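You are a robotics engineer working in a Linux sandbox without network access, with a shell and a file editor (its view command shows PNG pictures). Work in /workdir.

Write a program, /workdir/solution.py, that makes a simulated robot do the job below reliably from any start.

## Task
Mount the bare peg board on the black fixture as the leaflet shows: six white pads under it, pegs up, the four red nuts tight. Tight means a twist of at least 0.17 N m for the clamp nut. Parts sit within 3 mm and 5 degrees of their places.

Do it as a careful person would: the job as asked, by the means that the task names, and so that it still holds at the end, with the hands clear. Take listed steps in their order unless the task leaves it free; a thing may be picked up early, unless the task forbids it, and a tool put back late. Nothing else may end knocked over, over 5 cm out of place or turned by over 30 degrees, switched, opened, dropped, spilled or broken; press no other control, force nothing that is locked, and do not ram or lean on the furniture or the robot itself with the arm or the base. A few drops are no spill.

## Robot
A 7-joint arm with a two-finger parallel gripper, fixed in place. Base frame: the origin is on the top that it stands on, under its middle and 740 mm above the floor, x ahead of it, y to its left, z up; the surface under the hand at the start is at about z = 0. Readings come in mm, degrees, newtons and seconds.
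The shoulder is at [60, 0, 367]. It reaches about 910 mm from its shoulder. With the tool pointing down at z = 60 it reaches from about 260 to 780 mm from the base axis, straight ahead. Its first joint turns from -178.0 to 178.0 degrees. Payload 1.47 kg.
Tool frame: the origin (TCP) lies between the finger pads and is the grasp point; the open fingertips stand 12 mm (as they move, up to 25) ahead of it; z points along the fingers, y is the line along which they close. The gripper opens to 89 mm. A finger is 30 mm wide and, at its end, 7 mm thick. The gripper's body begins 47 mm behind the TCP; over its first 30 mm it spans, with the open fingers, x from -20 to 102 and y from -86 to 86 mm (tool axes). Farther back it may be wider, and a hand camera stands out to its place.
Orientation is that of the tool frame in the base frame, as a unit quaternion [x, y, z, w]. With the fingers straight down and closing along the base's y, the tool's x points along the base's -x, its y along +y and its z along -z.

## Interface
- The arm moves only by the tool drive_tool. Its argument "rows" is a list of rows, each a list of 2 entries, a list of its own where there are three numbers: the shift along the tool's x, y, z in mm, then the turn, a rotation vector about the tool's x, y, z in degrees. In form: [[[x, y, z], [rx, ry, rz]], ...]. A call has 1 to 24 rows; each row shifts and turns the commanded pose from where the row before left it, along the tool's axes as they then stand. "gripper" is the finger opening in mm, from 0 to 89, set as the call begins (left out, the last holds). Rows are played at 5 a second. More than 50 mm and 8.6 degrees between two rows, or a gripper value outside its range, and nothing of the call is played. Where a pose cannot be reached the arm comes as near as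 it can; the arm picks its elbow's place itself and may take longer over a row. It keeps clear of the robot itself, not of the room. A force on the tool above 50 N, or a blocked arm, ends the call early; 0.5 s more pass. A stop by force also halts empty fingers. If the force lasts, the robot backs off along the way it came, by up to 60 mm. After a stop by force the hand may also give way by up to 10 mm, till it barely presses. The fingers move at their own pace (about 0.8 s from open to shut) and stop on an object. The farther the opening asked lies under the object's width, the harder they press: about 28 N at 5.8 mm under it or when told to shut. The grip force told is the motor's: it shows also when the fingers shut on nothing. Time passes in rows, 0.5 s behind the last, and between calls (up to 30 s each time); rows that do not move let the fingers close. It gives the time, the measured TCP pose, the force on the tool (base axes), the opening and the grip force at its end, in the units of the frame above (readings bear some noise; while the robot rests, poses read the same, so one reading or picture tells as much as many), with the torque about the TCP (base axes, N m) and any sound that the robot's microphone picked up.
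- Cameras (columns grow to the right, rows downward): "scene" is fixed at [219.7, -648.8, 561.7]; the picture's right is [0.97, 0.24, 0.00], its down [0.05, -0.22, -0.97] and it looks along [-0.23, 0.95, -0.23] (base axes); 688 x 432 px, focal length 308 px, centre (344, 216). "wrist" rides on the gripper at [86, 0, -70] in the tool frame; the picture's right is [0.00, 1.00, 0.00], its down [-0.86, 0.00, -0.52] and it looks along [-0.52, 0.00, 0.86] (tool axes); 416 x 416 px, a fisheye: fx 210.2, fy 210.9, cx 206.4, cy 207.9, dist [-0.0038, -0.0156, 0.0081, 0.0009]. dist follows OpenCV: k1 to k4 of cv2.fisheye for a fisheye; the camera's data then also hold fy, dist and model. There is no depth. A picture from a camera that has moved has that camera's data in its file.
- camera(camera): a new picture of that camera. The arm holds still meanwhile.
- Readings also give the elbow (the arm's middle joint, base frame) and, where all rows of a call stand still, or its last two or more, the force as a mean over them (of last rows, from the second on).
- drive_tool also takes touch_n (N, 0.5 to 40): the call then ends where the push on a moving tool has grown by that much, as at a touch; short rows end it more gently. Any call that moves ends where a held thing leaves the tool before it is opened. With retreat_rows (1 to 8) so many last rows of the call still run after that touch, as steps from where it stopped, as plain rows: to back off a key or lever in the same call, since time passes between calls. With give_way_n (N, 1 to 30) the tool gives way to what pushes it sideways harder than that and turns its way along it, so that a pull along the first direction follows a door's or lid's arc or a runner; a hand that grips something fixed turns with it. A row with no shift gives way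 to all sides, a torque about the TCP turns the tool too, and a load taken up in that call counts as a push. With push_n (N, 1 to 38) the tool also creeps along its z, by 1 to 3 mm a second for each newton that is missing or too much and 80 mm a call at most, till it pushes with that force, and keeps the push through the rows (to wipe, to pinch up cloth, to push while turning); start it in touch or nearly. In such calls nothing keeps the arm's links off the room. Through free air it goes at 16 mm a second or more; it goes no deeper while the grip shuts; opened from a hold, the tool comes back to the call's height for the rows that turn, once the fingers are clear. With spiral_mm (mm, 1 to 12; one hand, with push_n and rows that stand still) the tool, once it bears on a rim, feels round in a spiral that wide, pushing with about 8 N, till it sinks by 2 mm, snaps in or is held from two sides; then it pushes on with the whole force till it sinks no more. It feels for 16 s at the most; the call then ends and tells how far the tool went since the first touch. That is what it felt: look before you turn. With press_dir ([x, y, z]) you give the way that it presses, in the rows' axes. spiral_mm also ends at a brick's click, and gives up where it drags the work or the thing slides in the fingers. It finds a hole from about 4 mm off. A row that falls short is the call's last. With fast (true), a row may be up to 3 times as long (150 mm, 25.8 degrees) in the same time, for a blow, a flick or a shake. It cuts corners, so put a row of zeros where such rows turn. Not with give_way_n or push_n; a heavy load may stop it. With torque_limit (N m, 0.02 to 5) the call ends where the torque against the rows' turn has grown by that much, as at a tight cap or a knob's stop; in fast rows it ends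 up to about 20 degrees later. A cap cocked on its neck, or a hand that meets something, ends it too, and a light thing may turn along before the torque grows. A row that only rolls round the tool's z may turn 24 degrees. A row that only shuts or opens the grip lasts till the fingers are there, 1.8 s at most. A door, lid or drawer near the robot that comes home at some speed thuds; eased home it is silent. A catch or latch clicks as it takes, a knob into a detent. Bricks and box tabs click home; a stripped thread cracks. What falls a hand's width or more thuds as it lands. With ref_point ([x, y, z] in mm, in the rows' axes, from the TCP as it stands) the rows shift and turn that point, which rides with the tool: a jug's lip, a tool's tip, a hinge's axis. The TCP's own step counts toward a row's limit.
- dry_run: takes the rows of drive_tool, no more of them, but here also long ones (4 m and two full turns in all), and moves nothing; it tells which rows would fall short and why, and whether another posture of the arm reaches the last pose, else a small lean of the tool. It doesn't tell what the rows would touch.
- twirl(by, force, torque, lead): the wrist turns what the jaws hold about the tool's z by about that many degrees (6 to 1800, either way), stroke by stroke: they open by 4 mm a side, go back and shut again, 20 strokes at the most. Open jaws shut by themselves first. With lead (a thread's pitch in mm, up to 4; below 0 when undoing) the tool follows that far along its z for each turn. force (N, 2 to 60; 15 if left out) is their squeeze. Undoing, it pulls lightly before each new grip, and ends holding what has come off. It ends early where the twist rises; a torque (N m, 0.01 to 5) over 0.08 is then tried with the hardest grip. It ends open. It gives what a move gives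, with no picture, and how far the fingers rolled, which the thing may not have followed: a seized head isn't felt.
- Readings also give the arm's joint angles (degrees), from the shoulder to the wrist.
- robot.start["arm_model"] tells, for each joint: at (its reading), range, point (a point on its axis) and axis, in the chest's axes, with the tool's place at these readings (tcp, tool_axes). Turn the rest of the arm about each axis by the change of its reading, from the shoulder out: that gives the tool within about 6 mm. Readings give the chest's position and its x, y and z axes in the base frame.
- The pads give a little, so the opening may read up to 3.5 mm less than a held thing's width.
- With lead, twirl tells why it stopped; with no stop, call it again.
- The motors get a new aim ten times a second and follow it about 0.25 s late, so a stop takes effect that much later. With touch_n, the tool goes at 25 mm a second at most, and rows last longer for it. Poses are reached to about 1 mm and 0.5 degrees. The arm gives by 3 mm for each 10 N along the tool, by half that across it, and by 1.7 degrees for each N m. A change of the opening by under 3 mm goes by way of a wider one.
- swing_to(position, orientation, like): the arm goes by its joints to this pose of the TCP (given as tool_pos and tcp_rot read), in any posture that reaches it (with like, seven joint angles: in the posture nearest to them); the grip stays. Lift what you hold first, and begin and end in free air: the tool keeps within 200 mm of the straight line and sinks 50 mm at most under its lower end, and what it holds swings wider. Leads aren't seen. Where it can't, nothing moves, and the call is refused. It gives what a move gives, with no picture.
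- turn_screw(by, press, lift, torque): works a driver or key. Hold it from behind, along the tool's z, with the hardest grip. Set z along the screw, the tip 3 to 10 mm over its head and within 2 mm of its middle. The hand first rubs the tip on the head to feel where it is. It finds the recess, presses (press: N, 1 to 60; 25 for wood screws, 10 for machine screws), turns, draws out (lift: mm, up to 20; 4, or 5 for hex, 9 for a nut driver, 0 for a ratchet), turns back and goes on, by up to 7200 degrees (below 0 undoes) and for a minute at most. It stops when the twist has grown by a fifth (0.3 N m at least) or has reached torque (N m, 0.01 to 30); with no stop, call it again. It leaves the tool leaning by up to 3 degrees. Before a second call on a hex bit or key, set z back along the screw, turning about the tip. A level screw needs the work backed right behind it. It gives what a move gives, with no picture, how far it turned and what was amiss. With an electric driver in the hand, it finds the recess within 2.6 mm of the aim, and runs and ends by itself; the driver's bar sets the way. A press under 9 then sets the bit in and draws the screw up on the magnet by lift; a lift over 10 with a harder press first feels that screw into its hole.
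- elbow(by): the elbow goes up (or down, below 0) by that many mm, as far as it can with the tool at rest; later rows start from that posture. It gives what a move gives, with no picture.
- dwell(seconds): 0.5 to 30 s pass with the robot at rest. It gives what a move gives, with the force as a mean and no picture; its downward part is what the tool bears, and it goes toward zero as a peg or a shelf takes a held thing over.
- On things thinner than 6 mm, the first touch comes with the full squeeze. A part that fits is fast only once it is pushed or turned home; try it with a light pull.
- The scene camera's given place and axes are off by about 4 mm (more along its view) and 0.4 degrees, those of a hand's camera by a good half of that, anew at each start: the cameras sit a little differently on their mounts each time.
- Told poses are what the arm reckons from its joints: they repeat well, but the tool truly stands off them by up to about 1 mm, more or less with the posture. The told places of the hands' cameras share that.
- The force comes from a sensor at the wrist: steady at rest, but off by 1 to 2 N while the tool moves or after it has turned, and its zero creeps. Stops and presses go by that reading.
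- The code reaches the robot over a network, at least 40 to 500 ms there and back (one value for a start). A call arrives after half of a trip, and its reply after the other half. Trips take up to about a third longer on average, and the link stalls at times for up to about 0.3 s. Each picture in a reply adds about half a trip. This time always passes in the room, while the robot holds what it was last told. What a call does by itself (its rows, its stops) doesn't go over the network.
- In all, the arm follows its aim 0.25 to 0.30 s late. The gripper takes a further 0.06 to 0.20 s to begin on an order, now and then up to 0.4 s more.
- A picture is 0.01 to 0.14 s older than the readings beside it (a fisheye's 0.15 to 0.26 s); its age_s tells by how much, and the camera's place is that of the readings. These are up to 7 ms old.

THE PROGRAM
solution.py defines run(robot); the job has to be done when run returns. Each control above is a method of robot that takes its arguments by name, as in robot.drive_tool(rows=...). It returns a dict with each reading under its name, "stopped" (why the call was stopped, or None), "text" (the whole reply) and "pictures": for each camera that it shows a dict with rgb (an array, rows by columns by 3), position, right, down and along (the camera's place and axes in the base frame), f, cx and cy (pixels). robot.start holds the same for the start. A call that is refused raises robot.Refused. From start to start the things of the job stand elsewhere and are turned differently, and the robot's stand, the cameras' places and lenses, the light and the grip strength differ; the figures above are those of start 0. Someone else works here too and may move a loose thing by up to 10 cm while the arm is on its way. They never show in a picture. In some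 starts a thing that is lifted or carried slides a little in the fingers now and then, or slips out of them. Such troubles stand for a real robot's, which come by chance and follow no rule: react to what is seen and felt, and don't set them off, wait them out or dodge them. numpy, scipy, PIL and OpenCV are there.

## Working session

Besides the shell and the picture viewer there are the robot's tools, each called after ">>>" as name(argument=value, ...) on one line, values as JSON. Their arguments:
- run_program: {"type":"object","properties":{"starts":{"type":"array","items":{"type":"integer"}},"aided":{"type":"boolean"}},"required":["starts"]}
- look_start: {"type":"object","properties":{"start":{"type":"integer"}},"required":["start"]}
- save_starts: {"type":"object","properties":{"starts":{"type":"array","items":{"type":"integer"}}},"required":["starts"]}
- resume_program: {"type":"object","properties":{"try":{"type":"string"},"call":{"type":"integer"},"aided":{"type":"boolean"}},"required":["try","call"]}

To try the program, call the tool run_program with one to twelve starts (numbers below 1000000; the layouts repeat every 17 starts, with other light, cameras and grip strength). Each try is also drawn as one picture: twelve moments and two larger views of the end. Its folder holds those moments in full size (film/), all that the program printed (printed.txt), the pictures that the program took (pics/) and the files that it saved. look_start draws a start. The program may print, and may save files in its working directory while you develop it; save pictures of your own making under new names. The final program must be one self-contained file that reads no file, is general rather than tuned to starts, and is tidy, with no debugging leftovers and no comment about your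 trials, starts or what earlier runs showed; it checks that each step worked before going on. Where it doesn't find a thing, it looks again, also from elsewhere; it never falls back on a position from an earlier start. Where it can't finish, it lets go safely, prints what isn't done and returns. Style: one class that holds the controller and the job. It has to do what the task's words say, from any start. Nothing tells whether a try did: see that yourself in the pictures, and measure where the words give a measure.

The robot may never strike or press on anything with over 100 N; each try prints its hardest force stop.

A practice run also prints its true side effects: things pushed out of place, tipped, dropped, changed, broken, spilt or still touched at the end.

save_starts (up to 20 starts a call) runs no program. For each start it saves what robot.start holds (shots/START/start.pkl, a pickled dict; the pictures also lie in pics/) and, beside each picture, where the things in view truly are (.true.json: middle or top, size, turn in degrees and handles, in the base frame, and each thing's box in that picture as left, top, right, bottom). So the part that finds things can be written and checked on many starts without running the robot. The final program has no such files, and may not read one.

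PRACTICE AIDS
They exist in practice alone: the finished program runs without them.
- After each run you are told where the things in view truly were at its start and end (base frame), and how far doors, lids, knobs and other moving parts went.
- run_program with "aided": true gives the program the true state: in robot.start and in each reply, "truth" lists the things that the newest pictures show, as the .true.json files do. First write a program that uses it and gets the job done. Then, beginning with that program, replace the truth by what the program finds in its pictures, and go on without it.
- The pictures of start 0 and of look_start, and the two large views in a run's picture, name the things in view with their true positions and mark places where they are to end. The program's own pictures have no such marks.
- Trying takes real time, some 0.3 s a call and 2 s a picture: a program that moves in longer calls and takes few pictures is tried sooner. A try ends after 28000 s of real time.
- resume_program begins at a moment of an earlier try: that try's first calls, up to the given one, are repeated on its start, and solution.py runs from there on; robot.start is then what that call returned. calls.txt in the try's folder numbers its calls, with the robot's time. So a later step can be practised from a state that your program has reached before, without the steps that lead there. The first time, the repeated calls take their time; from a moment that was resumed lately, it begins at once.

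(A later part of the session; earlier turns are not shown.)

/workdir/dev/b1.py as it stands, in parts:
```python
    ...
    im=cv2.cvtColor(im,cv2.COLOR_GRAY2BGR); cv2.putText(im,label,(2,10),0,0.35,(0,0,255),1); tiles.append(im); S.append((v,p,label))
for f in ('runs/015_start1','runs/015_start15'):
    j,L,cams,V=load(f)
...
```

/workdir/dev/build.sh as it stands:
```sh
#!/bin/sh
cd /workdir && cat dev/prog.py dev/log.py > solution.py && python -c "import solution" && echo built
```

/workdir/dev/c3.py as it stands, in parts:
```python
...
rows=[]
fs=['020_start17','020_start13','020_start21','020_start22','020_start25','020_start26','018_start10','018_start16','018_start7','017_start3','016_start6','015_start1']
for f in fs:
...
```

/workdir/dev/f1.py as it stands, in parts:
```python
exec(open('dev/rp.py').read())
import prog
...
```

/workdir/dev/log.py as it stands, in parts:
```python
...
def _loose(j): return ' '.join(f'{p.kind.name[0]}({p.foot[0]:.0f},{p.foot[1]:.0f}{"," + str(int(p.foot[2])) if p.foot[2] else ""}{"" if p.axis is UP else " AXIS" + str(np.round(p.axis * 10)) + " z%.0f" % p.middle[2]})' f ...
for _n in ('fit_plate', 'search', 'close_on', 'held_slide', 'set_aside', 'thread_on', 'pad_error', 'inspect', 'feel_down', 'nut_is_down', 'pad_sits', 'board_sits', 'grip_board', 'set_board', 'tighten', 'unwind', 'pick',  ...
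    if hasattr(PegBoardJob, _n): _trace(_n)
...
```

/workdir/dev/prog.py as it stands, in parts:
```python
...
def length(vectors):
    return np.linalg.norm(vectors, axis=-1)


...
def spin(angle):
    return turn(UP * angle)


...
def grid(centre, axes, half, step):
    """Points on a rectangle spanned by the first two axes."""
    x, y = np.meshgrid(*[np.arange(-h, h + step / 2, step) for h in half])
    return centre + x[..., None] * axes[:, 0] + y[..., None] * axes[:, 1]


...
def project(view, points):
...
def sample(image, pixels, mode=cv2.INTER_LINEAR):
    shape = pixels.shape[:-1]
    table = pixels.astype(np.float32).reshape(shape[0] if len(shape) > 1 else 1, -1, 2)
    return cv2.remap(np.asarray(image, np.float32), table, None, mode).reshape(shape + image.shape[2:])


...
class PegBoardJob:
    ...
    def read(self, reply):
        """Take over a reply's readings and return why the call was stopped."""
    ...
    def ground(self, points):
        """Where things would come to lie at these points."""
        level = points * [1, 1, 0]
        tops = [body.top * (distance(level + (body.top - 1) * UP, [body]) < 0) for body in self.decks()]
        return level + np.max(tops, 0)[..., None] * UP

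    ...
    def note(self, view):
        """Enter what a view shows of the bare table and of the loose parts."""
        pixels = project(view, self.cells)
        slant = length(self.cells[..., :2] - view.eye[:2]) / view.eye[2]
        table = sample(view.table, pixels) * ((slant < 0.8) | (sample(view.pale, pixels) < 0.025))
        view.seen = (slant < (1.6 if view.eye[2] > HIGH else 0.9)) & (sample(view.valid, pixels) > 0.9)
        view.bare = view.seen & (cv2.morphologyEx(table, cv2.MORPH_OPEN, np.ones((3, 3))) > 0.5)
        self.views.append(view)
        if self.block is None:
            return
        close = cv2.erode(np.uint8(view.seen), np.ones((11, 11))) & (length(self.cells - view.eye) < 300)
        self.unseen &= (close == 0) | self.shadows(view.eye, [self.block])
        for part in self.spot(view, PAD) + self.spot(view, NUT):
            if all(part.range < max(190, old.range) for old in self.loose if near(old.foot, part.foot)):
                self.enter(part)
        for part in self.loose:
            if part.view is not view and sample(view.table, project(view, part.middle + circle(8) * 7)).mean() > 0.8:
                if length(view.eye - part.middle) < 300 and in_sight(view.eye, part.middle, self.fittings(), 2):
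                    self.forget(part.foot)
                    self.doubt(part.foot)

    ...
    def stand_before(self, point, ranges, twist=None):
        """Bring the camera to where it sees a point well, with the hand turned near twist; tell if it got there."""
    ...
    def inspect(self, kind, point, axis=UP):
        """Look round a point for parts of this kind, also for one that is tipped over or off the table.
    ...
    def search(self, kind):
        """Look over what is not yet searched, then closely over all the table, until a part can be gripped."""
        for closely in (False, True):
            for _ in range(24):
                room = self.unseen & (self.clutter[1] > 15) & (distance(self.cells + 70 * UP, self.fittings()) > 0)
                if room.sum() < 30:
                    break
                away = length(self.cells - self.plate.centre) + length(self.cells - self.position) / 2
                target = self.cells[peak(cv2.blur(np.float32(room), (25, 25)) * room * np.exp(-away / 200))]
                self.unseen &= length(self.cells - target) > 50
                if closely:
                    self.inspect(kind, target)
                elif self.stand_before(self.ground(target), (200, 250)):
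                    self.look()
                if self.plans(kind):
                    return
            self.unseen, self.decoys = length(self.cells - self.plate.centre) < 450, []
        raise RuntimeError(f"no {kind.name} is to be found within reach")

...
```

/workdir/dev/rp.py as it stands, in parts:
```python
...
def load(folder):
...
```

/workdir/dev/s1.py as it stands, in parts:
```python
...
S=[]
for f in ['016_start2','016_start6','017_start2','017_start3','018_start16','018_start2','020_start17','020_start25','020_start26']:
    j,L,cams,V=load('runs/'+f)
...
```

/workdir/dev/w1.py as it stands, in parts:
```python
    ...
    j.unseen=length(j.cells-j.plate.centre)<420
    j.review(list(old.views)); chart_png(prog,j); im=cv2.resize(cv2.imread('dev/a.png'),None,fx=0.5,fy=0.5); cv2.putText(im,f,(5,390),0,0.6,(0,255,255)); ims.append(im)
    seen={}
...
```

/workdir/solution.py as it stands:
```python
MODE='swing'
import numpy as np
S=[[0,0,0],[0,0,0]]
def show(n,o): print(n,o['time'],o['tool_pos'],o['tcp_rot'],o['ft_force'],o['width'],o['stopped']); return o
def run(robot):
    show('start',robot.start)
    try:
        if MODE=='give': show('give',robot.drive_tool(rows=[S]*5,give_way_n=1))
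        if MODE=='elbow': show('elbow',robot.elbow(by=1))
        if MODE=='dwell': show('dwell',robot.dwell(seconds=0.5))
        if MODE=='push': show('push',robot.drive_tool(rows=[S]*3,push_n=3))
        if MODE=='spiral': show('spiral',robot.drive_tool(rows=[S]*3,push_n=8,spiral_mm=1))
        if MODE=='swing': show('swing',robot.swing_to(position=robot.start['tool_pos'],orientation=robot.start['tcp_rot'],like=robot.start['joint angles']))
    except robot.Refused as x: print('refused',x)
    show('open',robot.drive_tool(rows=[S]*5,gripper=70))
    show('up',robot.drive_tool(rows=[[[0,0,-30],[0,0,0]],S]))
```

View /workdir/dev/w_020_start17.png

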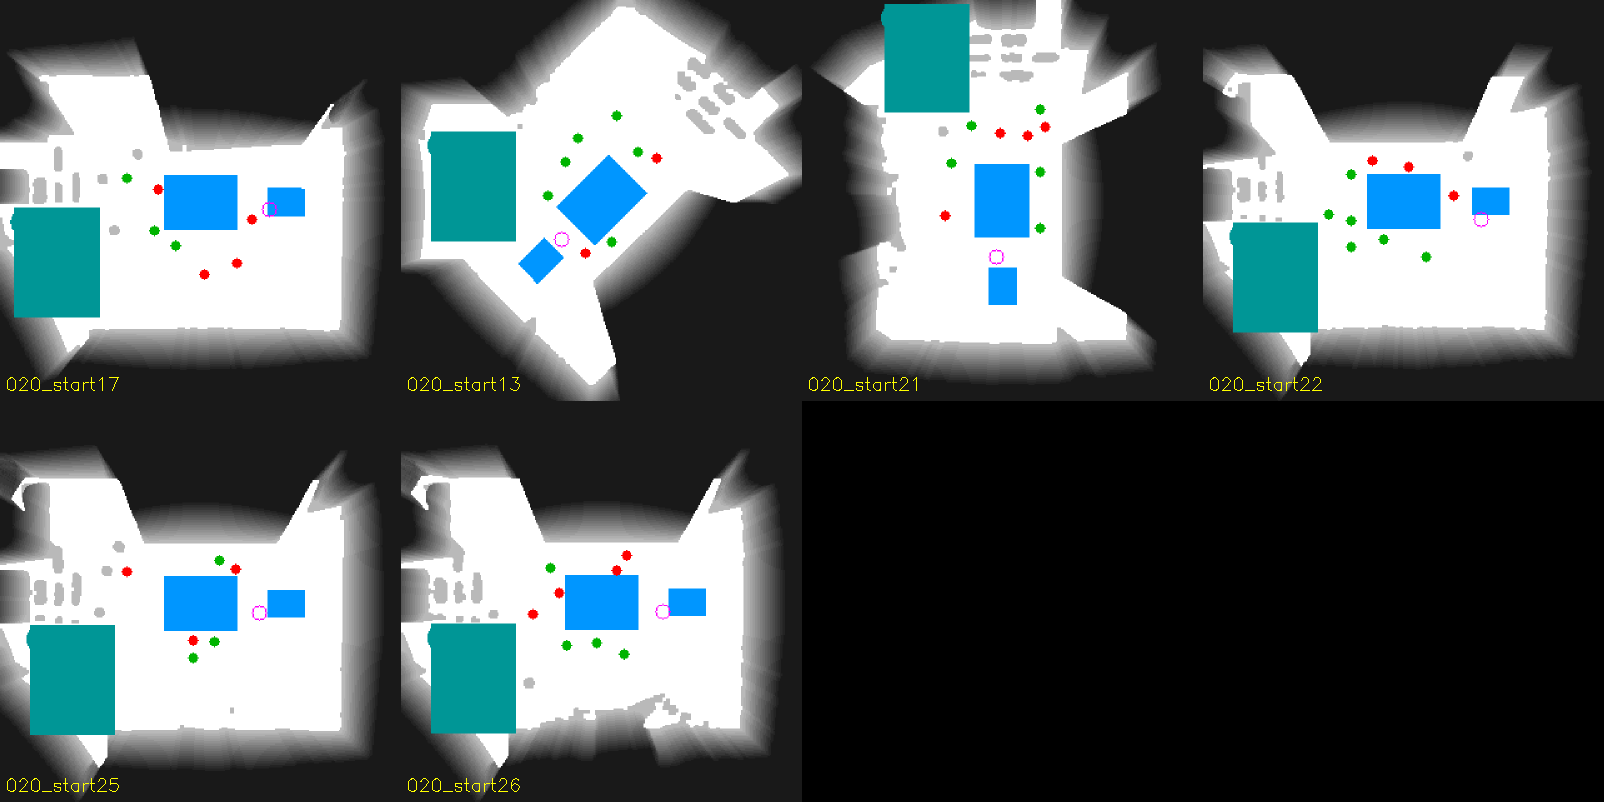

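```bash
cd /workdir && cat > dev/c4.py <<'E'
exec(open('dev/rp.py').read())
fs=['020_start17','020_start13','020_start21','020_start22','020_start25','020_start26','018_start10','018_start16','018_start7','017_start3','016_start6','015_start1','015_start15','018_start2']
import matplotlib; matplotlib.use('Agg'); import matplotlib.pyplot as plt
fig,ax=plt.subplots(3,5,figsize=(18,10))
for f,a in zip(fs,ax.flat):
    j,L,cams,V=load('runs/'+f)
    F=spin(j.plate.yaw+(180 if (j.board.centre-j.plate.centre)@spin(j.plate.yaw)[:,0]<0 else 0))
    for k in cams[:3]:
        v=V(k)
        if v.eye[2]<400: continue
        for c,h,col in (((-380,470,0),(40,40),'r'),((-100,-365,0),(150,25),'b'),((-330,340,0),(30,30),'g')):
            px=project(v,grid(j.plate.centre*[1,1,0]+F@c,F,h,6)); ok=sample(v.valid,px)>0.9
            a.plot(sample(v.pale,px)[ok],sample(v.grey,px)[ok]/v.level,col+'.',ms=2)
    a.set_title(f); a.set_xlim(-0.1,0.12); a.set_ylim(0.4,1.6); a.grid()
plt.tight_layout(); plt.savefig('dev/a.png',dpi=80)
E
python3 dev/c4.py
```

```text
Traceback (most recent call last):
  File "/workdir/dev/c4.py", line 3, in <module>
    import matplotlib; matplotlib.use('Agg'); import matplotlib.pyplot as plt
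    ^^^^^^^^^^^^^^^^^
ModuleNotFoundError: No module named 'matplotlib'
```

View /workdir/dev/a.png

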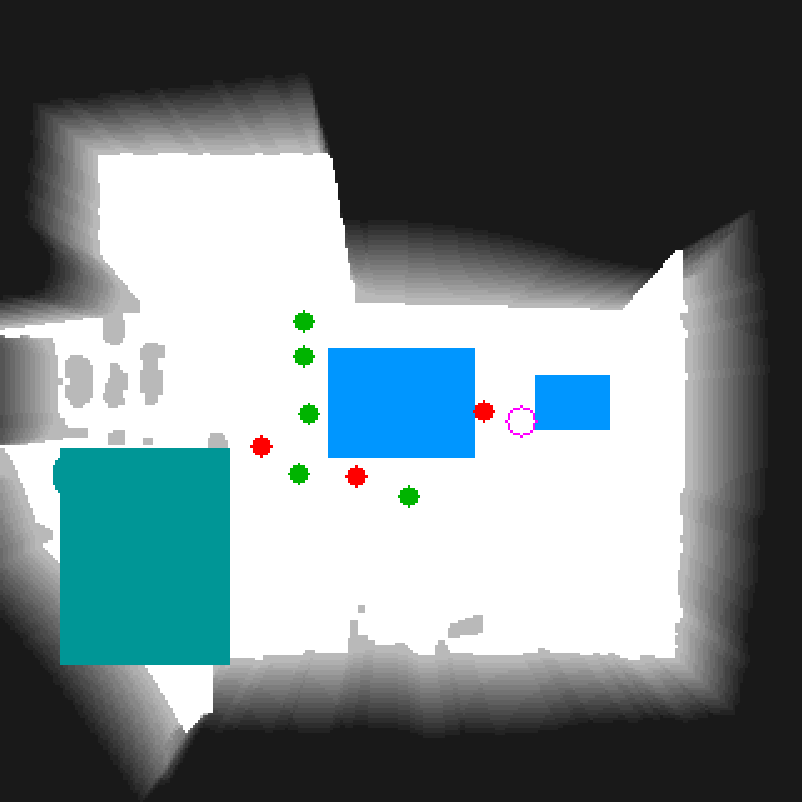

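```bash
cd /workdir && cat > dev/c4.py <<'E'
exec(open('dev/rp.py').read())
np.set_printoptions(precision=3)
fs=['020_start17','020_start13','020_start21','020_start22','020_start25','020_start26','018_start10','018_start16','018_start7','017_start3','016_start6','015_start1','015_start15','018_start2']
for f in fs:
    j,L,cams,V=load('runs/'+f)
    F=spin(j.plate.yaw+(180 if (j.board.centre-j.plate.centre)@spin(j.plate.yaw)[:,0]<0 else 0))
    out=[]
    vs=[V(k) for k in cams[:3]]
    for c,h in (((-380,470,0),(40,40)),((-100,-365,0),(150,25))):
        P=[];G=[]
        for v in vs:
            if v.eye[2]<400: continue
            px=project(v,grid(j.plate.centre*[1,1,0]+F@c,F,h,6)); ok=sample(v.valid,px)>0.9
            P+=list(sample(v.pale,px)[ok]); G+=list(sample(v.grey,px)[ok]/v.level)
        out.append((np.percentile(P or [9],[5,50,95]),np.percentile(G or [9],[5,50,95]).round(2)))
    print(f,'wall',*out[0],'front',*out[1])
E
python3 dev/c4.py
```

```text
020_start17 wall [0.035 0.046 0.057] [0.68 0.79 0.84] front [0.001 0.01  0.018] [1.18 1.21 1.24]
020_start13 wall [0.081 0.093 0.102] [0.26 1.11 1.21] front [0.005 0.017 0.028] [1.13 1.16 1.2 ]
020_start21 wall [0.054 0.063 0.069] [0.74 0.8  0.82] front [0.013 0.025 0.034] [1.16 1.24 1.29]
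020_start22 wall [0.04  0.063 0.099] [0.23 0.78 1.03] front [-0.001  0.009  0.02 ] [1.05 1.21 1.27]
020_start25 wall [0.066 0.074 0.079] [0.69 0.79 0.83] front [-0.     0.008  0.02 ] [1.05 1.2  1.25]
020_start26 wall [0.061 0.071 0.08 ] [0.72 0.82 0.86] front [0.004 0.021 0.033] [1.02 1.21 1.26]
018_start10 wall [0.041 0.052 0.063] [0.67 0.73 0.75] front [0.009 0.018 0.028] [1.16 1.19 1.24]
018_start16 wall [0.046 0.059 0.072] [0.71 0.82 0.86] front [-0.001  0.011  0.021] [1.03 1.2  1.25]
018_start7 wall [0.049 0.058 0.069] [0.62 0.68 0.7 ] front [0.015 0.025 0.033] [1.14 1.18 1.22]
017_start3 wall [0.048 0.067 0.083] [0.7  0.8  0.83] front [-0.006  0.011  0.027] [1.08 1.22 1.27]
016_start6 wall [0.053 0.062 0.07 ] [0.64 0.71 0.73] front [0.012 0.021 0.03 ] [1.12 1.18 1.26]
015_start1 wall [0.053 0.06  0.068] [0.67 0.76 0.8 ] front [0.019 0.028 0.035] [1.15 1.18 1.21]
015_start15 wall [0.054 0.068 0.074] [0.64 0.75 0.79] front [-0.     0.011  0.02 ] [1.13 1.17 1.24]
018_start2 wall [0.059 0.073 0.08 ] [0.69 0.79 0.83] front [-0.     0.013  0.028] [1.05 1.22 1.28]
```

```bash
cd /workdir && python3 - <<'E'
p='/workdir/dev/prog.py'; s=open(p).read()
a='''        table = sample(view.table, pixels) * ((slant < 0.8) | (sample(view.pale, pixels) < 0.025))
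'''
b='''        wall = (slant > 0.8) * sample((view.pale > 0.025) & (view.grey < view.level), pixels)
        table = sample(view.table, pixels) - wall
'''
assert a in s; s=s.replace(a,b); open(p,'w').write(s)
p='/workdir/dev/log.py'; s=open(p).read()
s=s.replace("'leave', 'recheck_board')","'leave', 'recheck_board', 'settle')"); open(p,'w').write(s)
E
(python3 dev/w1.py 020_start17 020_start21  > dev/w1a.txt 2>&1 &  python3 dev/w1.py 020_start26 015_start1 > dev/w1b.txt 2>&1; wait); cat dev/w1a.txt dev/w1b.txt; python3 -c "
import cv2,numpy as np
cv2.imwrite('dev/a.png',np.hstack([cv2.imread('dev/w_020_start17.png')[:,:802],cv2.imread('dev/w_020_start26.png')[:,:802]]))"; sh dev/build.sh
```

```text
020_start17 found 7 old 7 true 10
    pad [191.7 150.5   0. ] [191.8 150.5  29.3 367.  -12.    0. ]
020_start21 found 9 old 9 true 10
    pad [ 142.7 -170.5    0. ] [ 142.7 -170.6   29.3  282.   -12.     0. ]
    pad [  55.7 -195.5    0. ] [  55.7 -195.6   29.3  295.   -12.     0. ]
020_start26 found 8 old 8 true 10
    pad [185.7  38.5   0. ] [186.2  38.6  30.5  13.  -22.    0. ]
    pad [ 74.7 252.5   0. ] [ 74.5 252.9  30.5 479.  -22.    0. ]
    nut [459.7 390.5   0. ] [459.7 389.9  30.7 270.  -22.    0. ]
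015_start1 found 9 old 9 true 10
    nut [587.7 389.5   0. ] [587.7 388.9  30.7  90.   22.    0. ]
built
```

View /workdir/dev/a.png

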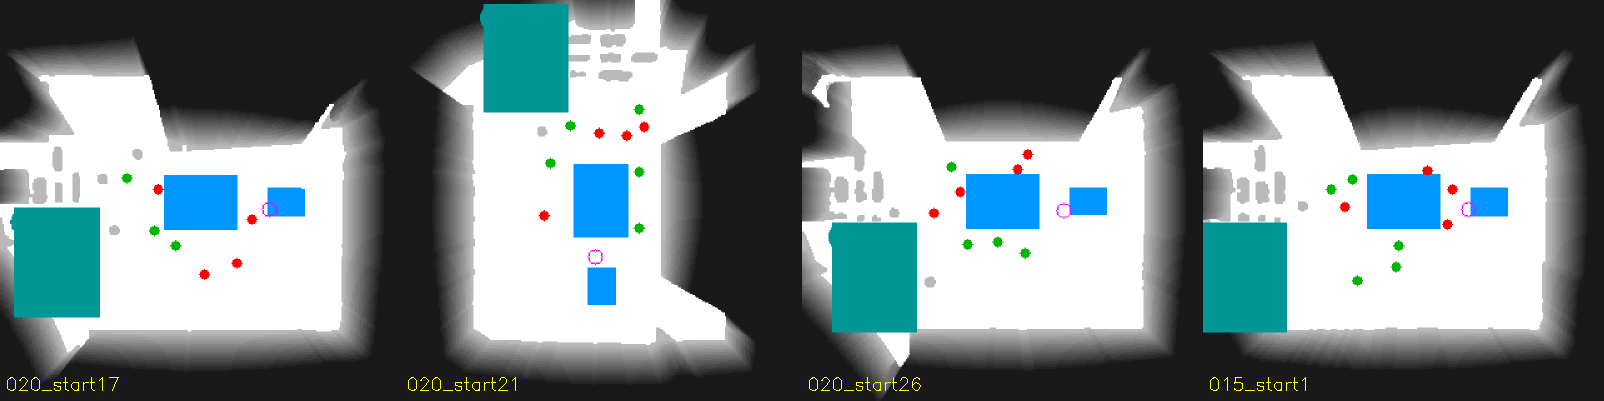

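```bash
cd /workdir && python3 - <<'E'
p='/workdir/dev/prog.py'; s=open(p).read()
a='''                if closely:
                    self.inspect(kind, target)
                elif self.stand_before(self.ground(target), (200, 250)):
'''
b='''                roomy = self.cells[self.clutter[1] > 100]
                lookout = roomy[length(roomy - target).argmin()]
                if closely:
                    self.inspect(kind, lookout)
                elif self.stand_before(self.ground(lookout), (200, 250)):
'''
assert a in s; s=s.replace(a,b); open(p,'w').write(s)
E
sh dev/build.sh
```

```text
built
```

>>> run_program(starts=[13,17,2,6], aided=true)

```text
start 13: the program ran to its end; ended at 1100 s after 339 calls; force stops 1, the hardest at 50 N; side effects: none; picture: runs/025_start13/film.png
truly, at the start (base frame, mm): spacer pad middle [292.0, 125.0, 7.0], turned -20.0 degrees; spacer pad middle [237.0, 15.0, 7.0], turned 165.0 degrees; spacer pad middle [457.0, 273.0, 7.0], turned -83.0 degrees; spacer pad middle [335.0, 199.0, 7.0], turned -172.0 degrees; spacer pad middle [526.0, 154.0, 7.0], turned 28.0 degrees; spacer pad middle [444.0, -132.0, 7.0], turned 0.0 degrees; bare peg board middle [216.0, -194.0, 47.0], turned -135.0 degrees; clamp nut middle [357.0, -171.0, 8.0], turned -111.0 degrees; clamp nut middle [587.0, 133.0, 8.0], turned -116.0 degrees; clamp nut middle [252.0, -275.0, 8.0], turned 146.0 degrees; clamp nut middle [173.0, -274.0, 8.0], turned 105.0 degrees; brown led block middle [633.0, 329.0, 13.0], turned -135.0 degrees
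truly, at the end (base frame, mm): spacer pad middle [430.0, 19.0, 19.0], turned -15.0 degrees; spacer pad middle [509.0, 20.0, 19.0], turned 165.0 degrees; spacer pad middle [390.0, -99.0, 19.0], turned -135.0 degrees; spacer pad middle [391.0, -20.0, 19.0], turned 165.0 degrees; spacer pad middle [429.0, 99.0, 19.0], turned 45.0 degrees; spacer pad middle [311.0, -20.0, 19.0], turned -135.0 degrees; bare peg board middle [410.0, 0.0, 26.0], turned -135.0 degrees; clamp nut middle [430.0, 99.0, 34.0], turned -61.0 degrees; clamp nut middle [390.0, -99.0, 34.0], turned -125.0 degrees; clamp nut middle [311.0, -20.0, 34.0], turned -143.0 degrees; clamp nut middle [509.0, 20.0, 34.0], turned -89.0 degrees; fixture leaflet middle [598.0, -181.0, 133.0], turned -136.0 degrees; four-stud bridge middle [718.0, 244.0, 12.0], turned -135.0 degrees; brown led block middle [633.0, 329.0, 13.0], turned -135.0 degrees
1 twirl 0 {'by': 1200, 'force': 15, 'torque': 0.25, 'lead': 1.0} t=1056.3 p=[507.7, 20.1, 57.8] w=35.5 g=0.0 F=[-0.1, -0.4, 0.0] j=[148, -33, -150, 131, -37, 24, 175]  1080.0 
    #322 drive 2 {'touch_n': 3} t=1057.3 p=[507.6, 20.3, 58.8] w=35.5 g=0.1 F=[0.2, 0.1, 0.1] j=[148, -33, -150, 131, -37, 24, 175]   
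    #323 twirl 0 {'by': 1200, 'force': 15, 'torque': 0.25, 'lead': 1.0} t=1076.7 p=[508.0, 20.0, 58.9] w=35.5 g=0.1 F=[-0.4, 1.2, 2.9] j=[122, -51, -123, 127, -69, 43, 26] the twist at the wrist rose to the torque asked for 10.0 
<tighten True 
    #324 drive 5 {'gripper': 37.4} t=1078.3 p=[508.0, 20.0, 58.8] w=37.1 g=0.1 F=[-0.4, 1.3, 2.9] j=[122, -51, -123, 127, -69, 43, 26]   
    #325 drive 4  t=1079.7 p=[507.2, 19.6, 93.5] w=37.8 g=0.1 F=[-0.5, 1.2, 2.8] j=[117, -48, -117, 129, -64, 46, 23]   
>nut_is_down
    #326 drive 5 {'gripper': 0} t=1081.7 p=[507.3, 19.6, 93.5] w=0.0 g=17.5 F=[-0.5, 1.2, 2.7] j=[117, -48, -117, 129, -64, 46, 23]   
    #327 drive 3  t=1082.8 p=[507.3, 19.0, 75.2] w=0.0 g=17.4 F=[-0.4, 1.3, 2.6] j=[119, -49, -120, 128, -67, 44, 25]   
    #328 drive 18 {'touch_n': 2} t=1085.9 p=[507.6, 19.0, 66.9] w=0.0 g=17.2 F=[-0.2, -0.2, 0.8] j=[120, -50, -121, 128, -68, 44, 25] stopped in row 13: the force on the tool changed by as much as was asked; the commanded po  
    #329 drive 5 {'gripper': 89} t=1088.3 p=[508.1, 19.3, 66.7] w=89.0 g=0.1 F=[0.1, 0.2, -0.1] j=[120, -50, -121, 128, -68, 44, 25]   
    #330 drive 4  t=1089.7 p=[506.8, 18.6, 101.5] w=89.0 g=0.0 F=[-0.2, -0.2, -0.2] j=[116, -47, -115, 129, -63, 46, 22]   
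<nut_is_down True 
>recheck_board
>unwind
    #331 drive 5  t=1091.3 p=[409.6, 0.0, 200.2] w=89.0 g=0.1 F=[0.0, 0.2, 0.4] j=[74, -37, -75, 148, -46, 53, 35]   
    #332 drive 5  t=1092.9 p=[409.0, 0.0, 344.4] w=89.0 g=0.0 F=[0.1, -0.2, -0.2] j=[66, -45, -52, 135, -35, 78, 32]   
    #333 swing 0  t=1094.9 p=[336.9, -0.5, 344.4] w=89.0 g=0.0 F=[0.1, -0.1, 0.4] j=[0, -50, 0, 156, 0, 64, 0]   
    #335 drive 7 {'gripper': 89} t=1097.0 p=[336.9, -0.1, 132.8] w=89.0 g=0.1 F=[0.3, -0.2, 0.4] j=[0, -14, 0, 176, 0, 8, 0]   
    #337 camera
<locate_board True board [409.5   0.3  26.5] [44.9 -0.2 -0.2] 0.97
<recheck_board view 
<fit_plate plate [409.    0.9  12. ] 44.91 mount [-0.8 -1.9 -1.9] [-2. -2.  0.] 
<board_sits True 
The board is mounted and its four nuts are tight.
>leave
    #339 drive 4 {'gripper': 89} t=1099.9 p=[409.9, -0.4, 200.7] w=89.0 g=0.0 F=[0.0, -0.1, 0.1] j=[0, -11, 0, 152, 0, 39, 0]   
real seconds 1060

start 17: the program ran to its end; ended at 1024 s after 315 calls; force stops 0; side effects: none; picture: runs/025_start17/film.png
truly, at the start (base frame, mm): spacer pad middle [263.0, 390.0, 7.0], turned 59.0 degrees; spacer pad middle [311.0, 146.0, 7.0], turned 0.0 degrees; spacer pad middle [381.0, 102.0, 7.0], turned 65.0 degrees; spacer pad middle [155.0, 313.0, 7.0], turned -146.0 degrees; spacer pad middle [191.0, 151.0, 7.0], turned 157.0 degrees; spacer pad middle [226.0, 315.0, 7.0], turned -106.0 degrees; bare peg board middle [735.0, 240.0, 47.0], turned 0.0 degrees; clamp nut middle [324.0, 279.0, 8.0], turned -112.0 degrees; clamp nut middle [471.0, 10.0, 8.0], turned 145.0 degrees; clamp nut middle [622.0, 183.0, 8.0], turned 1.0 degrees; clamp nut middle [575.0, 46.0, 8.0], turned 15.0 degrees; fixture leaflet middle [564.0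, 505.0, 133.0], turned 4.0 degrees
truly, at the end (base frame, mm): spacer pad middle [376.0, 184.0, 19.0], turned 0.0 degrees; spacer pad middle [488.0, 240.0, 19.0], turned -2.0 degrees; spacer pad middle [432.0, 240.0, 19.0], turned 60.0 degrees; spacer pad middle [376.0, 296.0, 19.0], turned -180.0 degrees; spacer pad middle [544.0, 184.0, 19.0], turned 120.0 degrees; spacer pad middle [544.0, 296.0, 19.0], turned -120.0 degrees; bare peg board middle [460.0, 240.0, 26.0], turned 0.0 degrees; clamp nut middle [544.0, 184.0, 34.0], turned -73.0 degrees; clamp nut middle [544.0, 296.0, 34.0], turned -163.0 degrees; clamp nut middle [376.0, 184.0, 34.0], turned 38.0 degrees; clamp nut middle [376.0, 296.0, 34.0], turned 76.0 degrees; fixture leaflet middle [564.0, 505.0, 133.0], turned 4.0 degrees; brown led block middle [70.0, 165.0, 13.0], turned 0.0 degrees
n row 13: the force on the tool changed by as much as was asked; the commanded po  
<feel_down True 
>tighten
    #298 drive 5 {'gripper': 33.4} t=861.0 p=[544.3, 183.4, 63.0] w=33.3 g=0.1 F=[0.4, -0.1, -0.1] j=[19, 36, 2, 116, -2, 28, -38]   
    #299 drive 2 {'touch_n': 3} t=862.0 p=[544.7, 183.5, 63.7] w=33.3 g=0.0 F=[-0.2, 0.0, -0.1] j=[19, 35, 2, 116, -2, 28, -38]   
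    #300 twirl 0 {'by': 1200, 'force': 15, 'torque': 0.25, 'lead': 1.0} t=924.5 p=[545.0, 183.4, 61.0] w=35.3 g=0.0 F=[-0.4, -1.9, 2.0] j=[55, 43, -34, 115, 42, 34, 163]  1130.0 
    #301 drive 2 {'touch_n': 3} t=925.5 p=[545.0, 183.4, 61.0] w=35.3 g=0.0 F=[-0.1, -0.1, 0.0] j=[55, 43, -34, 115, 42, 34, 163]   
    #302 twirl 0 {'by': 1200, 'force': 15, 'torque': 0.25, 'lead': 1.0} t=1002.4 p=[544.1, 182.6, 60.5] w=35.3 g=0.0 F=[0.3, 1.7, -1.6] j=[41, 38, -20, 117, 24, 28, 98] the twist at the wrist rose to the torque asked for 1043.0 
<tighten True 
    #303 drive 5 {'gripper': 37.4} t=1004.0 p=[544.1, 182.6, 60.4] w=37.6 g=0.0 F=[0.2, 1.7, -1.4] j=[41, 38, -20, 117, 24, 28, 98]   
    #304 drive 4  t=1005.4 p=[543.5, 182.9, 95.4] w=37.6 g=0.0 F=[0.3, 1.8, -1.5] j=[43, 33, -22, 118, 22, 32, 100]   
>nut_is_down
    #305 drive 5 {'gripper': 0} t=1007.6 p=[543.5, 182.9, 95.3] w=0.0 g=22.9 F=[-0.1, 1.9, -1.6] j=[43, 33, -22, 118, 22, 32, 100]   
    #306 drive 3  t=1008.8 p=[543.8, 183.0, 75.0] w=0.0 g=22.5 F=[-0.1, 1.6, -1.7] j=[42, 36, -21, 117, 23, 30, 99]   
    #307 drive 18 {'touch_n': 2} t=1011.9 p=[543.8, 183.1, 67.1] w=0.0 g=23.1 F=[-0.1, 0.3, 0.6] j=[42, 37, -20, 117, 24, 29, 98] stopped in row 12: the force on the tool changed by as much as was asked; the commanded po  
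    #308 drive 5 {'gripper': 89} t=1014.5 p=[543.3, 182.8, 66.8] w=88.8 g=0.1 F=[-0.2, 0.1, -0.2] j=[42, 37, -20, 117, 24, 29, 98]   
    #309 drive 4  t=1015.9 p=[542.8, 182.9, 102.1] w=88.8 g=0.0 F=[0.3, 0.2, 0.1] j=[44, 32, -23, 118, 21, 33, 100]   
<nut_is_down True 
>recheck_board
    #311 drive 20 {'gripper': 89} t=1020.6 p=[398.8, 202.6, 131.7] w=88.8 g=0.1 F=[0.2, 1.3, -0.4] j=[33, 6, -2, 153, 0, 11, 0]   
    #313 camera
<locate_board True board [460.4 239.9  25.9] [-0.1  0.1  0.1] 0.85
<recheck_board view 
<fit_plate plate [460.5 238.9  12. ] -0.06 mount [ 1.7  0.5 -2.8] [-3.  0.  3.] 
<board_sits True 
The board is mounted and its four nuts are tight.
>leave
    #315 drive 4 {'gripper': 89} t=1023.7 p=[460.7, 239.2, 200.9] w=88.8 g=0.1 F=[0.3, 1.2, -0.9] j=[32, 10, -1, 128, 0, 43, 0]   
real seconds 999

start 2: the program ran to its end; ended at 1174 s after 342 calls; force stops 0; side effects: none; picture: runs/025_start2/film.png
truly, at the start (base frame, mm): spacer pad middle [286.0, 156.0, 7.0], turned -124.0 degrees; spacer pad middle [325.0, 61.0, 7.0], turned 0.0 degrees; spacer pad middle [275.0, 217.0, 7.0], turned 125.0 degrees; spacer pad middle [209.0, 322.0, 7.0], turned 37.0 degrees; spacer pad middle [500.0, 163.0, 7.0], turned 40.0 degrees; spacer pad middle [138.0, 460.0, 7.0], turned 32.0 degrees; bare peg board middle [685.0, 290.0, 47.0], turned 0.0 degrees; clamp nut middle [278.0, 372.0, 8.0], turned -175.0 degrees; clamp nut middle [90.0, 302.0, 8.0], turned -179.0 degrees; clamp nut middle [587.0, 251.0, 8.0], turned 50.0 degrees; clamp nut middle [577.0, 320.0, 8.0], turned 89.0 degrees
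truly, at the end (base frame, mm): spacer pad middle [438.0, 290.0, 19.0], turned -120.0 degrees; spacer pad middle [326.0, 345.0, 19.0], turned 1.0 degrees; spacer pad middle [494.0, 233.0, 19.0], turned 120.0 degrees; spacer pad middle [382.0, 289.0, 19.0], turned 0.0 degrees; spacer pad middle [494.0, 346.0, 19.0], turned 0.0 degrees; spacer pad middle [326.0, 233.0, 19.0], turned 0.0 degrees; bare peg board middle [409.0, 289.0, 26.0], turned 0.0 degrees; clamp nut middle [494.0, 234.0, 34.0], turned -109.0 degrees; clamp nut middle [326.0, 346.0, 34.0], turned 162.0 degrees; clamp nut middle [326.0, 234.0, 34.0], turned 81.0 degrees; clamp nut middle [494.0, 346.0, 34.0], turned 119.0 degrees; fixture leaflet middle [465.0, 573.0, 133.0], turned 1.0 degrees; four-stud bridge middle [20.0, 335.0, 12.0], turned 0.0 degrees; brown led block middle [20.0, 215.0, 13.0], turned 0.0 degrees
4 drive 2 {'touch_n': 3} t=998.6 p=[495.3, 234.5, 64.4] w=33.1 g=0.1 F=[-0.1, 0.0, 0.0] j=[21, 32, 7, 122, -8, 26, -36]   
    #325 twirl 0 {'by': 1200, 'force': 15, 'torque': 0.25, 'lead': 1.0} t=1061.8 p=[493.7, 233.5, 61.0] w=35.2 g=0.0 F=[-0.5, 0.1, 0.0] j=[63, 39, -33, 121, 42, 31, 169]  1140.0 
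    #326 drive 2 {'touch_n': 3} t=1063.0 p=[493.7, 233.5, 61.0] w=35.2 g=0.1 F=[0.1, 0.0, 0.0] j=[63, 39, -33, 121, 42, 31, 169]   
    #327 twirl 0 {'by': 1200, 'force': 15, 'torque': 0.25, 'lead': 1.0} t=1123.0 p=[493.7, 233.5, 58.7] w=35.2 g=0.2 F=[0.1, -0.1, 0.1] j=[63, 39, -33, 121, 41, 31, 170]  900.0 
    #328 drive 2 {'touch_n': 3} t=1124.3 p=[493.7, 233.5, 58.7] w=35.2 g=0.1 F=[0.0, 0.0, 0.0] j=[63, 39, -33, 121, 41, 31, 170]   
    #329 twirl 0 {'by': 1200, 'force': 15, 'torque': 0.25, 'lead': 1.0} t=1149.3 p=[493.9, 233.8, 58.3] w=35.2 g=0.1 F=[0.5, -0.1, -0.4] j=[47, 35, -17, 122, 22, 26, 98] the twist at the wrist rose to the torque asked for 145.0 
<tighten True 
    #330 drive 5 {'gripper': 37.4} t=1151.2 p=[493.9, 233.8, 58.3] w=37.6 g=0.1 F=[0.6, -0.1, -0.5] j=[47, 35, -17, 122, 22, 26, 98]   
    #331 drive 4  t=1152.8 p=[493.1, 234.4, 93.6] w=37.6 g=0.1 F=[0.3, -0.1, -0.2] j=[50, 29, -20, 123, 19, 30, 100]   
>nut_is_down
    #332 drive 5 {'gripper': 0} t=1155.3 p=[493.2, 234.5, 93.5] w=0.0 g=22.9 F=[0.4, -0.2, -0.2] j=[50, 30, -20, 123, 19, 30, 100]   
    #333 drive 3  t=1156.8 p=[493.1, 234.3, 74.7] w=0.0 g=22.7 F=[0.4, 0.0, 0.0] j=[48, 32, -19, 123, 21, 28, 99]   
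    #334 drive 18 {'touch_n': 2} t=1160.0 p=[493.8, 234.3, 66.9] w=0.0 g=22.4 F=[-0.3, -0.1, 0.4] j=[48, 33, -18, 122, 21, 27, 98] stopped in row 12: the force on the tool changed by as much as was asked; the commanded po  
    #335 drive 5 {'gripper': 89} t=1162.9 p=[493.7, 234.1, 66.6] w=88.8 g=0.2 F=[-0.1, -0.1, -0.1] j=[48, 33, -18, 122, 21, 27, 98]   
    #336 drive 4  t=1164.6 p=[493.1, 234.1, 101.8] w=88.8 g=0.1 F=[0.0, -0.1, -0.2] j=[50, 28, -21, 124, 18, 31, 101]   
<nut_is_down True 
>recheck_board
    #338 drive 20 {'gripper': 89} t=1169.8 p=[353.5, 243.0, 131.6] w=88.8 g=0.0 F=[0.1, -0.1, -0.4] j=[40, 4, -1, 156, -1, 10, 1]   
    #340 camera
<locate_board True board [409.6 288.7  25.6] [ 0.2  0.1 -0. ] 0.94
<recheck_board view 
<fit_plate None 
<board_sits True 
The board is mounted and its four nuts are tight.
>leave
    #342 drive 4 {'gripper': 89} t=1173.9 p=[410.4, 289.8, 200.6] w=88.8 g=0.1 F=[-0.1, -0.2, -0.3] j=[40, 8, 0, 130, 0, 42, 0]   
real seconds 1076

start 6: the program ran to its end; ended at 1240 s after 372 calls; force stops 0; side effects: none; picture: runs/025_start6/film.png
truly, at the start (base frame, mm): spacer pad middle [259.0, -140.0, 7.0], turned 152.0 degrees; spacer pad middle [354.0, 74.0, 7.0], turned 173.0 degrees; spacer pad middle [228.0, 136.0, 7.0], turned -49.0 degrees; spacer pad middle [323.0, -188.0, 7.0], turned -16.0 degrees; spacer pad middle [370.0, -9.0, 7.0], turned 18.0 degrees; spacer pad middle [266.0, 13.0, 7.0], turned -47.0 degrees; bare peg board middle [654.0, -315.0, 47.0], turned -45.0 degrees; clamp nut middle [520.0, -9.0, 8.0], turned 13.0 degrees; clamp nut middle [608.0, -76.0, 8.0], turned 123.0 degrees; clamp nut middle [560.0, -222.0, 8.0], turned 69.0 degrees; clamp nut middle [371.0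, -254.0, 8.0], turned 55.0 degrees; fixture leaflet middle [675.0, 69.0, 133.0], turned -45.0 degrees; four-stud bridge middle [216.0, 187.0, 12.0], turned -45.0 degrees; black resistor block middle [240.0, 290.0, 12.0], turned -45.0 degrees; brown led block middle [131.0, 103.0, 13.0], turned -45.0 degrees; three-stud bridge middle [166.0, 216.0, 12.0], turned -45.0 degrees
truly, at the end (base frame, mm): spacer pad middle [361.0, -100.0, 19.0], turned -165.0 degrees; spacer pad middle [479.0, -140.0, 19.0], turned 135.0 degrees; spacer pad middle [479.0, -220.0, 19.0], turned -105.0 degrees; spacer pad middle [439.0, -101.0, 19.0], turned 15.0 degrees; spacer pad middle [439.0, -21.0, 19.0], turned 15.0 degrees; spacer pad middle [559.0, -140.0, 19.0], turned -45.0 degrees; bare peg board middle [459.0, -120.0, 26.0], turned -45.0 degrees; clamp nut middle [440.0, -21.0, 34.0], turned 19.0 degrees; clamp nut middle [559.0, -140.0, 34.0], turned 146.0 degrees; clamp nut middle [479.0, -219.0, 34.0], turned 107.0 degrees; clamp nut middle [361.0, -100.0, 34.0], turned 108.0 degrees; fixture leaflet middle [675.0, 69.0, 133.0], turned -45.0 degrees; four-stud bridge middle [216.0, 187.0, 12.0], turned -45.0 degrees; brown led block middle [131.0, 103.0, 13.0], turned -45.0 degrees
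rive 2 {'touch_n': 3} t=1063.2 p=[438.4, -21.0, 64.6] w=32.7 g=0.2 F=[-0.1, 0.4, -0.1] j=[-6, 20, 2, 147, -4, 14, -35]   
    #355 twirl 0 {'by': 1200, 'force': 15, 'torque': 0.25, 'lead': 1.0} t=1127.4 p=[439.4, -21.8, 62.7] w=38.1 g=0.1 F=[1.9, -0.2, -3.9] j=[44, 28, -40, 143, 52, 23, 164]  1140.0 
    #356 drive 2 {'touch_n': 3} t=1128.7 p=[439.2, -21.6, 61.4] w=38.1 g=0.1 F=[-0.1, 0.0, 0.1] j=[44, 28, -39, 143, 52, 23, 164]   
    #357 twirl 0 {'by': 1200, 'force': 15, 'torque': 0.25, 'lead': 1.0} t=1189.6 p=[439.1, -21.1, 60.7] w=38.1 g=0.1 F=[0.3, -0.1, -0.4] j=[46, 29, -41, 143, 53, 23, 165]  900.0 
    #358 drive 2 {'touch_n': 3} t=1190.8 p=[439.1, -21.1, 58.9] w=38.1 g=0.2 F=[0.1, -0.3, 0.2] j=[46, 30, -40, 142, 53, 23, 164]   
    #359 twirl 0 {'by': 1200, 'force': 15, 'torque': 0.25, 'lead': 1.0} t=1215.5 p=[439.4, -21.3, 59.0] w=38.1 g=0.1 F=[-1.2, 0.3, 3.1] j=[26, 24, -23, 145, 34, 16, 83] the twist at the wrist rose to the torque asked for 138.0 
<tighten True 
    #360 drive 5 {'gripper': 37.4} t=1217.4 p=[439.3, -21.3, 59.0] w=38.1 g=0.0 F=[-1.2, 0.2, 3.2] j=[26, 24, -23, 145, 34, 16, 83]   
    #361 drive 4  t=1219.0 p=[439.2, -21.3, 93.6] w=38.1 g=0.0 F=[-1.5, 0.1, 2.9] j=[33, 17, -32, 147, 25, 21, 90]   
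>nut_is_down
    #362 drive 5 {'gripper': 0} t=1221.3 p=[439.3, -21.3, 93.5] w=0.0 g=22.5 F=[-1.6, 0.1, 2.7] j=[33, 17, -32, 147, 25, 21, 90]   
    #363 drive 3  t=1222.8 p=[439.2, -20.6, 75.6] w=0.0 g=22.5 F=[-1.3, 0.2, 2.9] j=[30, 20, -28, 146, 30, 18, 86]   
    #364 drive 18 {'touch_n': 2} t=1226.4 p=[439.0, -21.0, 66.0] w=0.0 g=23.0 F=[0.0, 0.0, 0.4] j=[28, 22, -25, 145, 32, 17, 84] stopped in row 14: the force on the tool changed by as much as was asked; the commanded po  
    #365 drive 5 {'gripper': 89} t=1229.3 p=[439.0, -21.1, 65.5] w=88.5 g=0.0 F=[0.0, -0.1, 0.1] j=[28, 22, -25, 145, 32, 17, 84]   
    #366 drive 4  t=1231.0 p=[438.9, -20.6, 101.4] w=88.5 g=0.1 F=[0.2, 0.0, -0.1] j=[34, 15, -34, 147, 22, 22, 92]   
<nut_is_down True 
>recheck_board
    #368 drive 15 {'gripper': 89} t=1235.2 p=[388.7, -99.8, 132.4] w=88.5 g=0.1 F=[-0.6, 0.4, 2.3] j=[24, -3, -43, 163, -8, 8, 6]   
    #370 camera
<locate_board True board [ 457.4 -120.1   25.6] [-44.9   0.    0. ] 0.96
<recheck_board view 
<fit_plate None 
<board_sits True 
The board is mounted and its four nuts are tight.
>leave
    #372 drive 4 {'gripper': 89} t=1239.3 p=[458.7, -119.3, 200.5] w=88.5 g=0.0 F=[-0.1, 0.0, 1.5] j=[25, 2, -42, 138, 2, 40, -2]   
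real seconds 1153
```

```bash
cd /workdir; grep -n "passed its limit" runs/025_start13/printed.txt | cut -c1-600; cat dev/sum.sh; wc -l dev/prog.py
```

```text
331:    #290 twirl 0 {'by': 1200, 'force': 15, 'torque': 0.25, 'lead': 1.0} t=768.9 p=[311.4, -19.8, 62.0] w=23.0 g=23.8 F=[-0.8, -1.8, -1.7] j=[48, 13, -36, 165, 63, 9, 154] the force on the tool passed its limit at 50 N (the readings are from after the stop); the commanded pose is now the measured one 560.0 
#!/bin/sh
# short digest of a logged try
grep -v "^    #[0-9]* drive\|^    #[0-9]* swing\|^    #[0-9]* camera$\|^<close_on True\|^<feel_down True\|^>feel_down\|^<review\|^<fit_plate plate\|^<pad_sits True\|^<recheck\|^>recheck\|^>tighten\|^<tighten True\|^>nut_is_down\|^>pick" $1/printed.txt | sed 's/{.*}//; s/j=\[[^]]*\]//' | cut -c1-${2:-170}
1332 dev/prog.py
```

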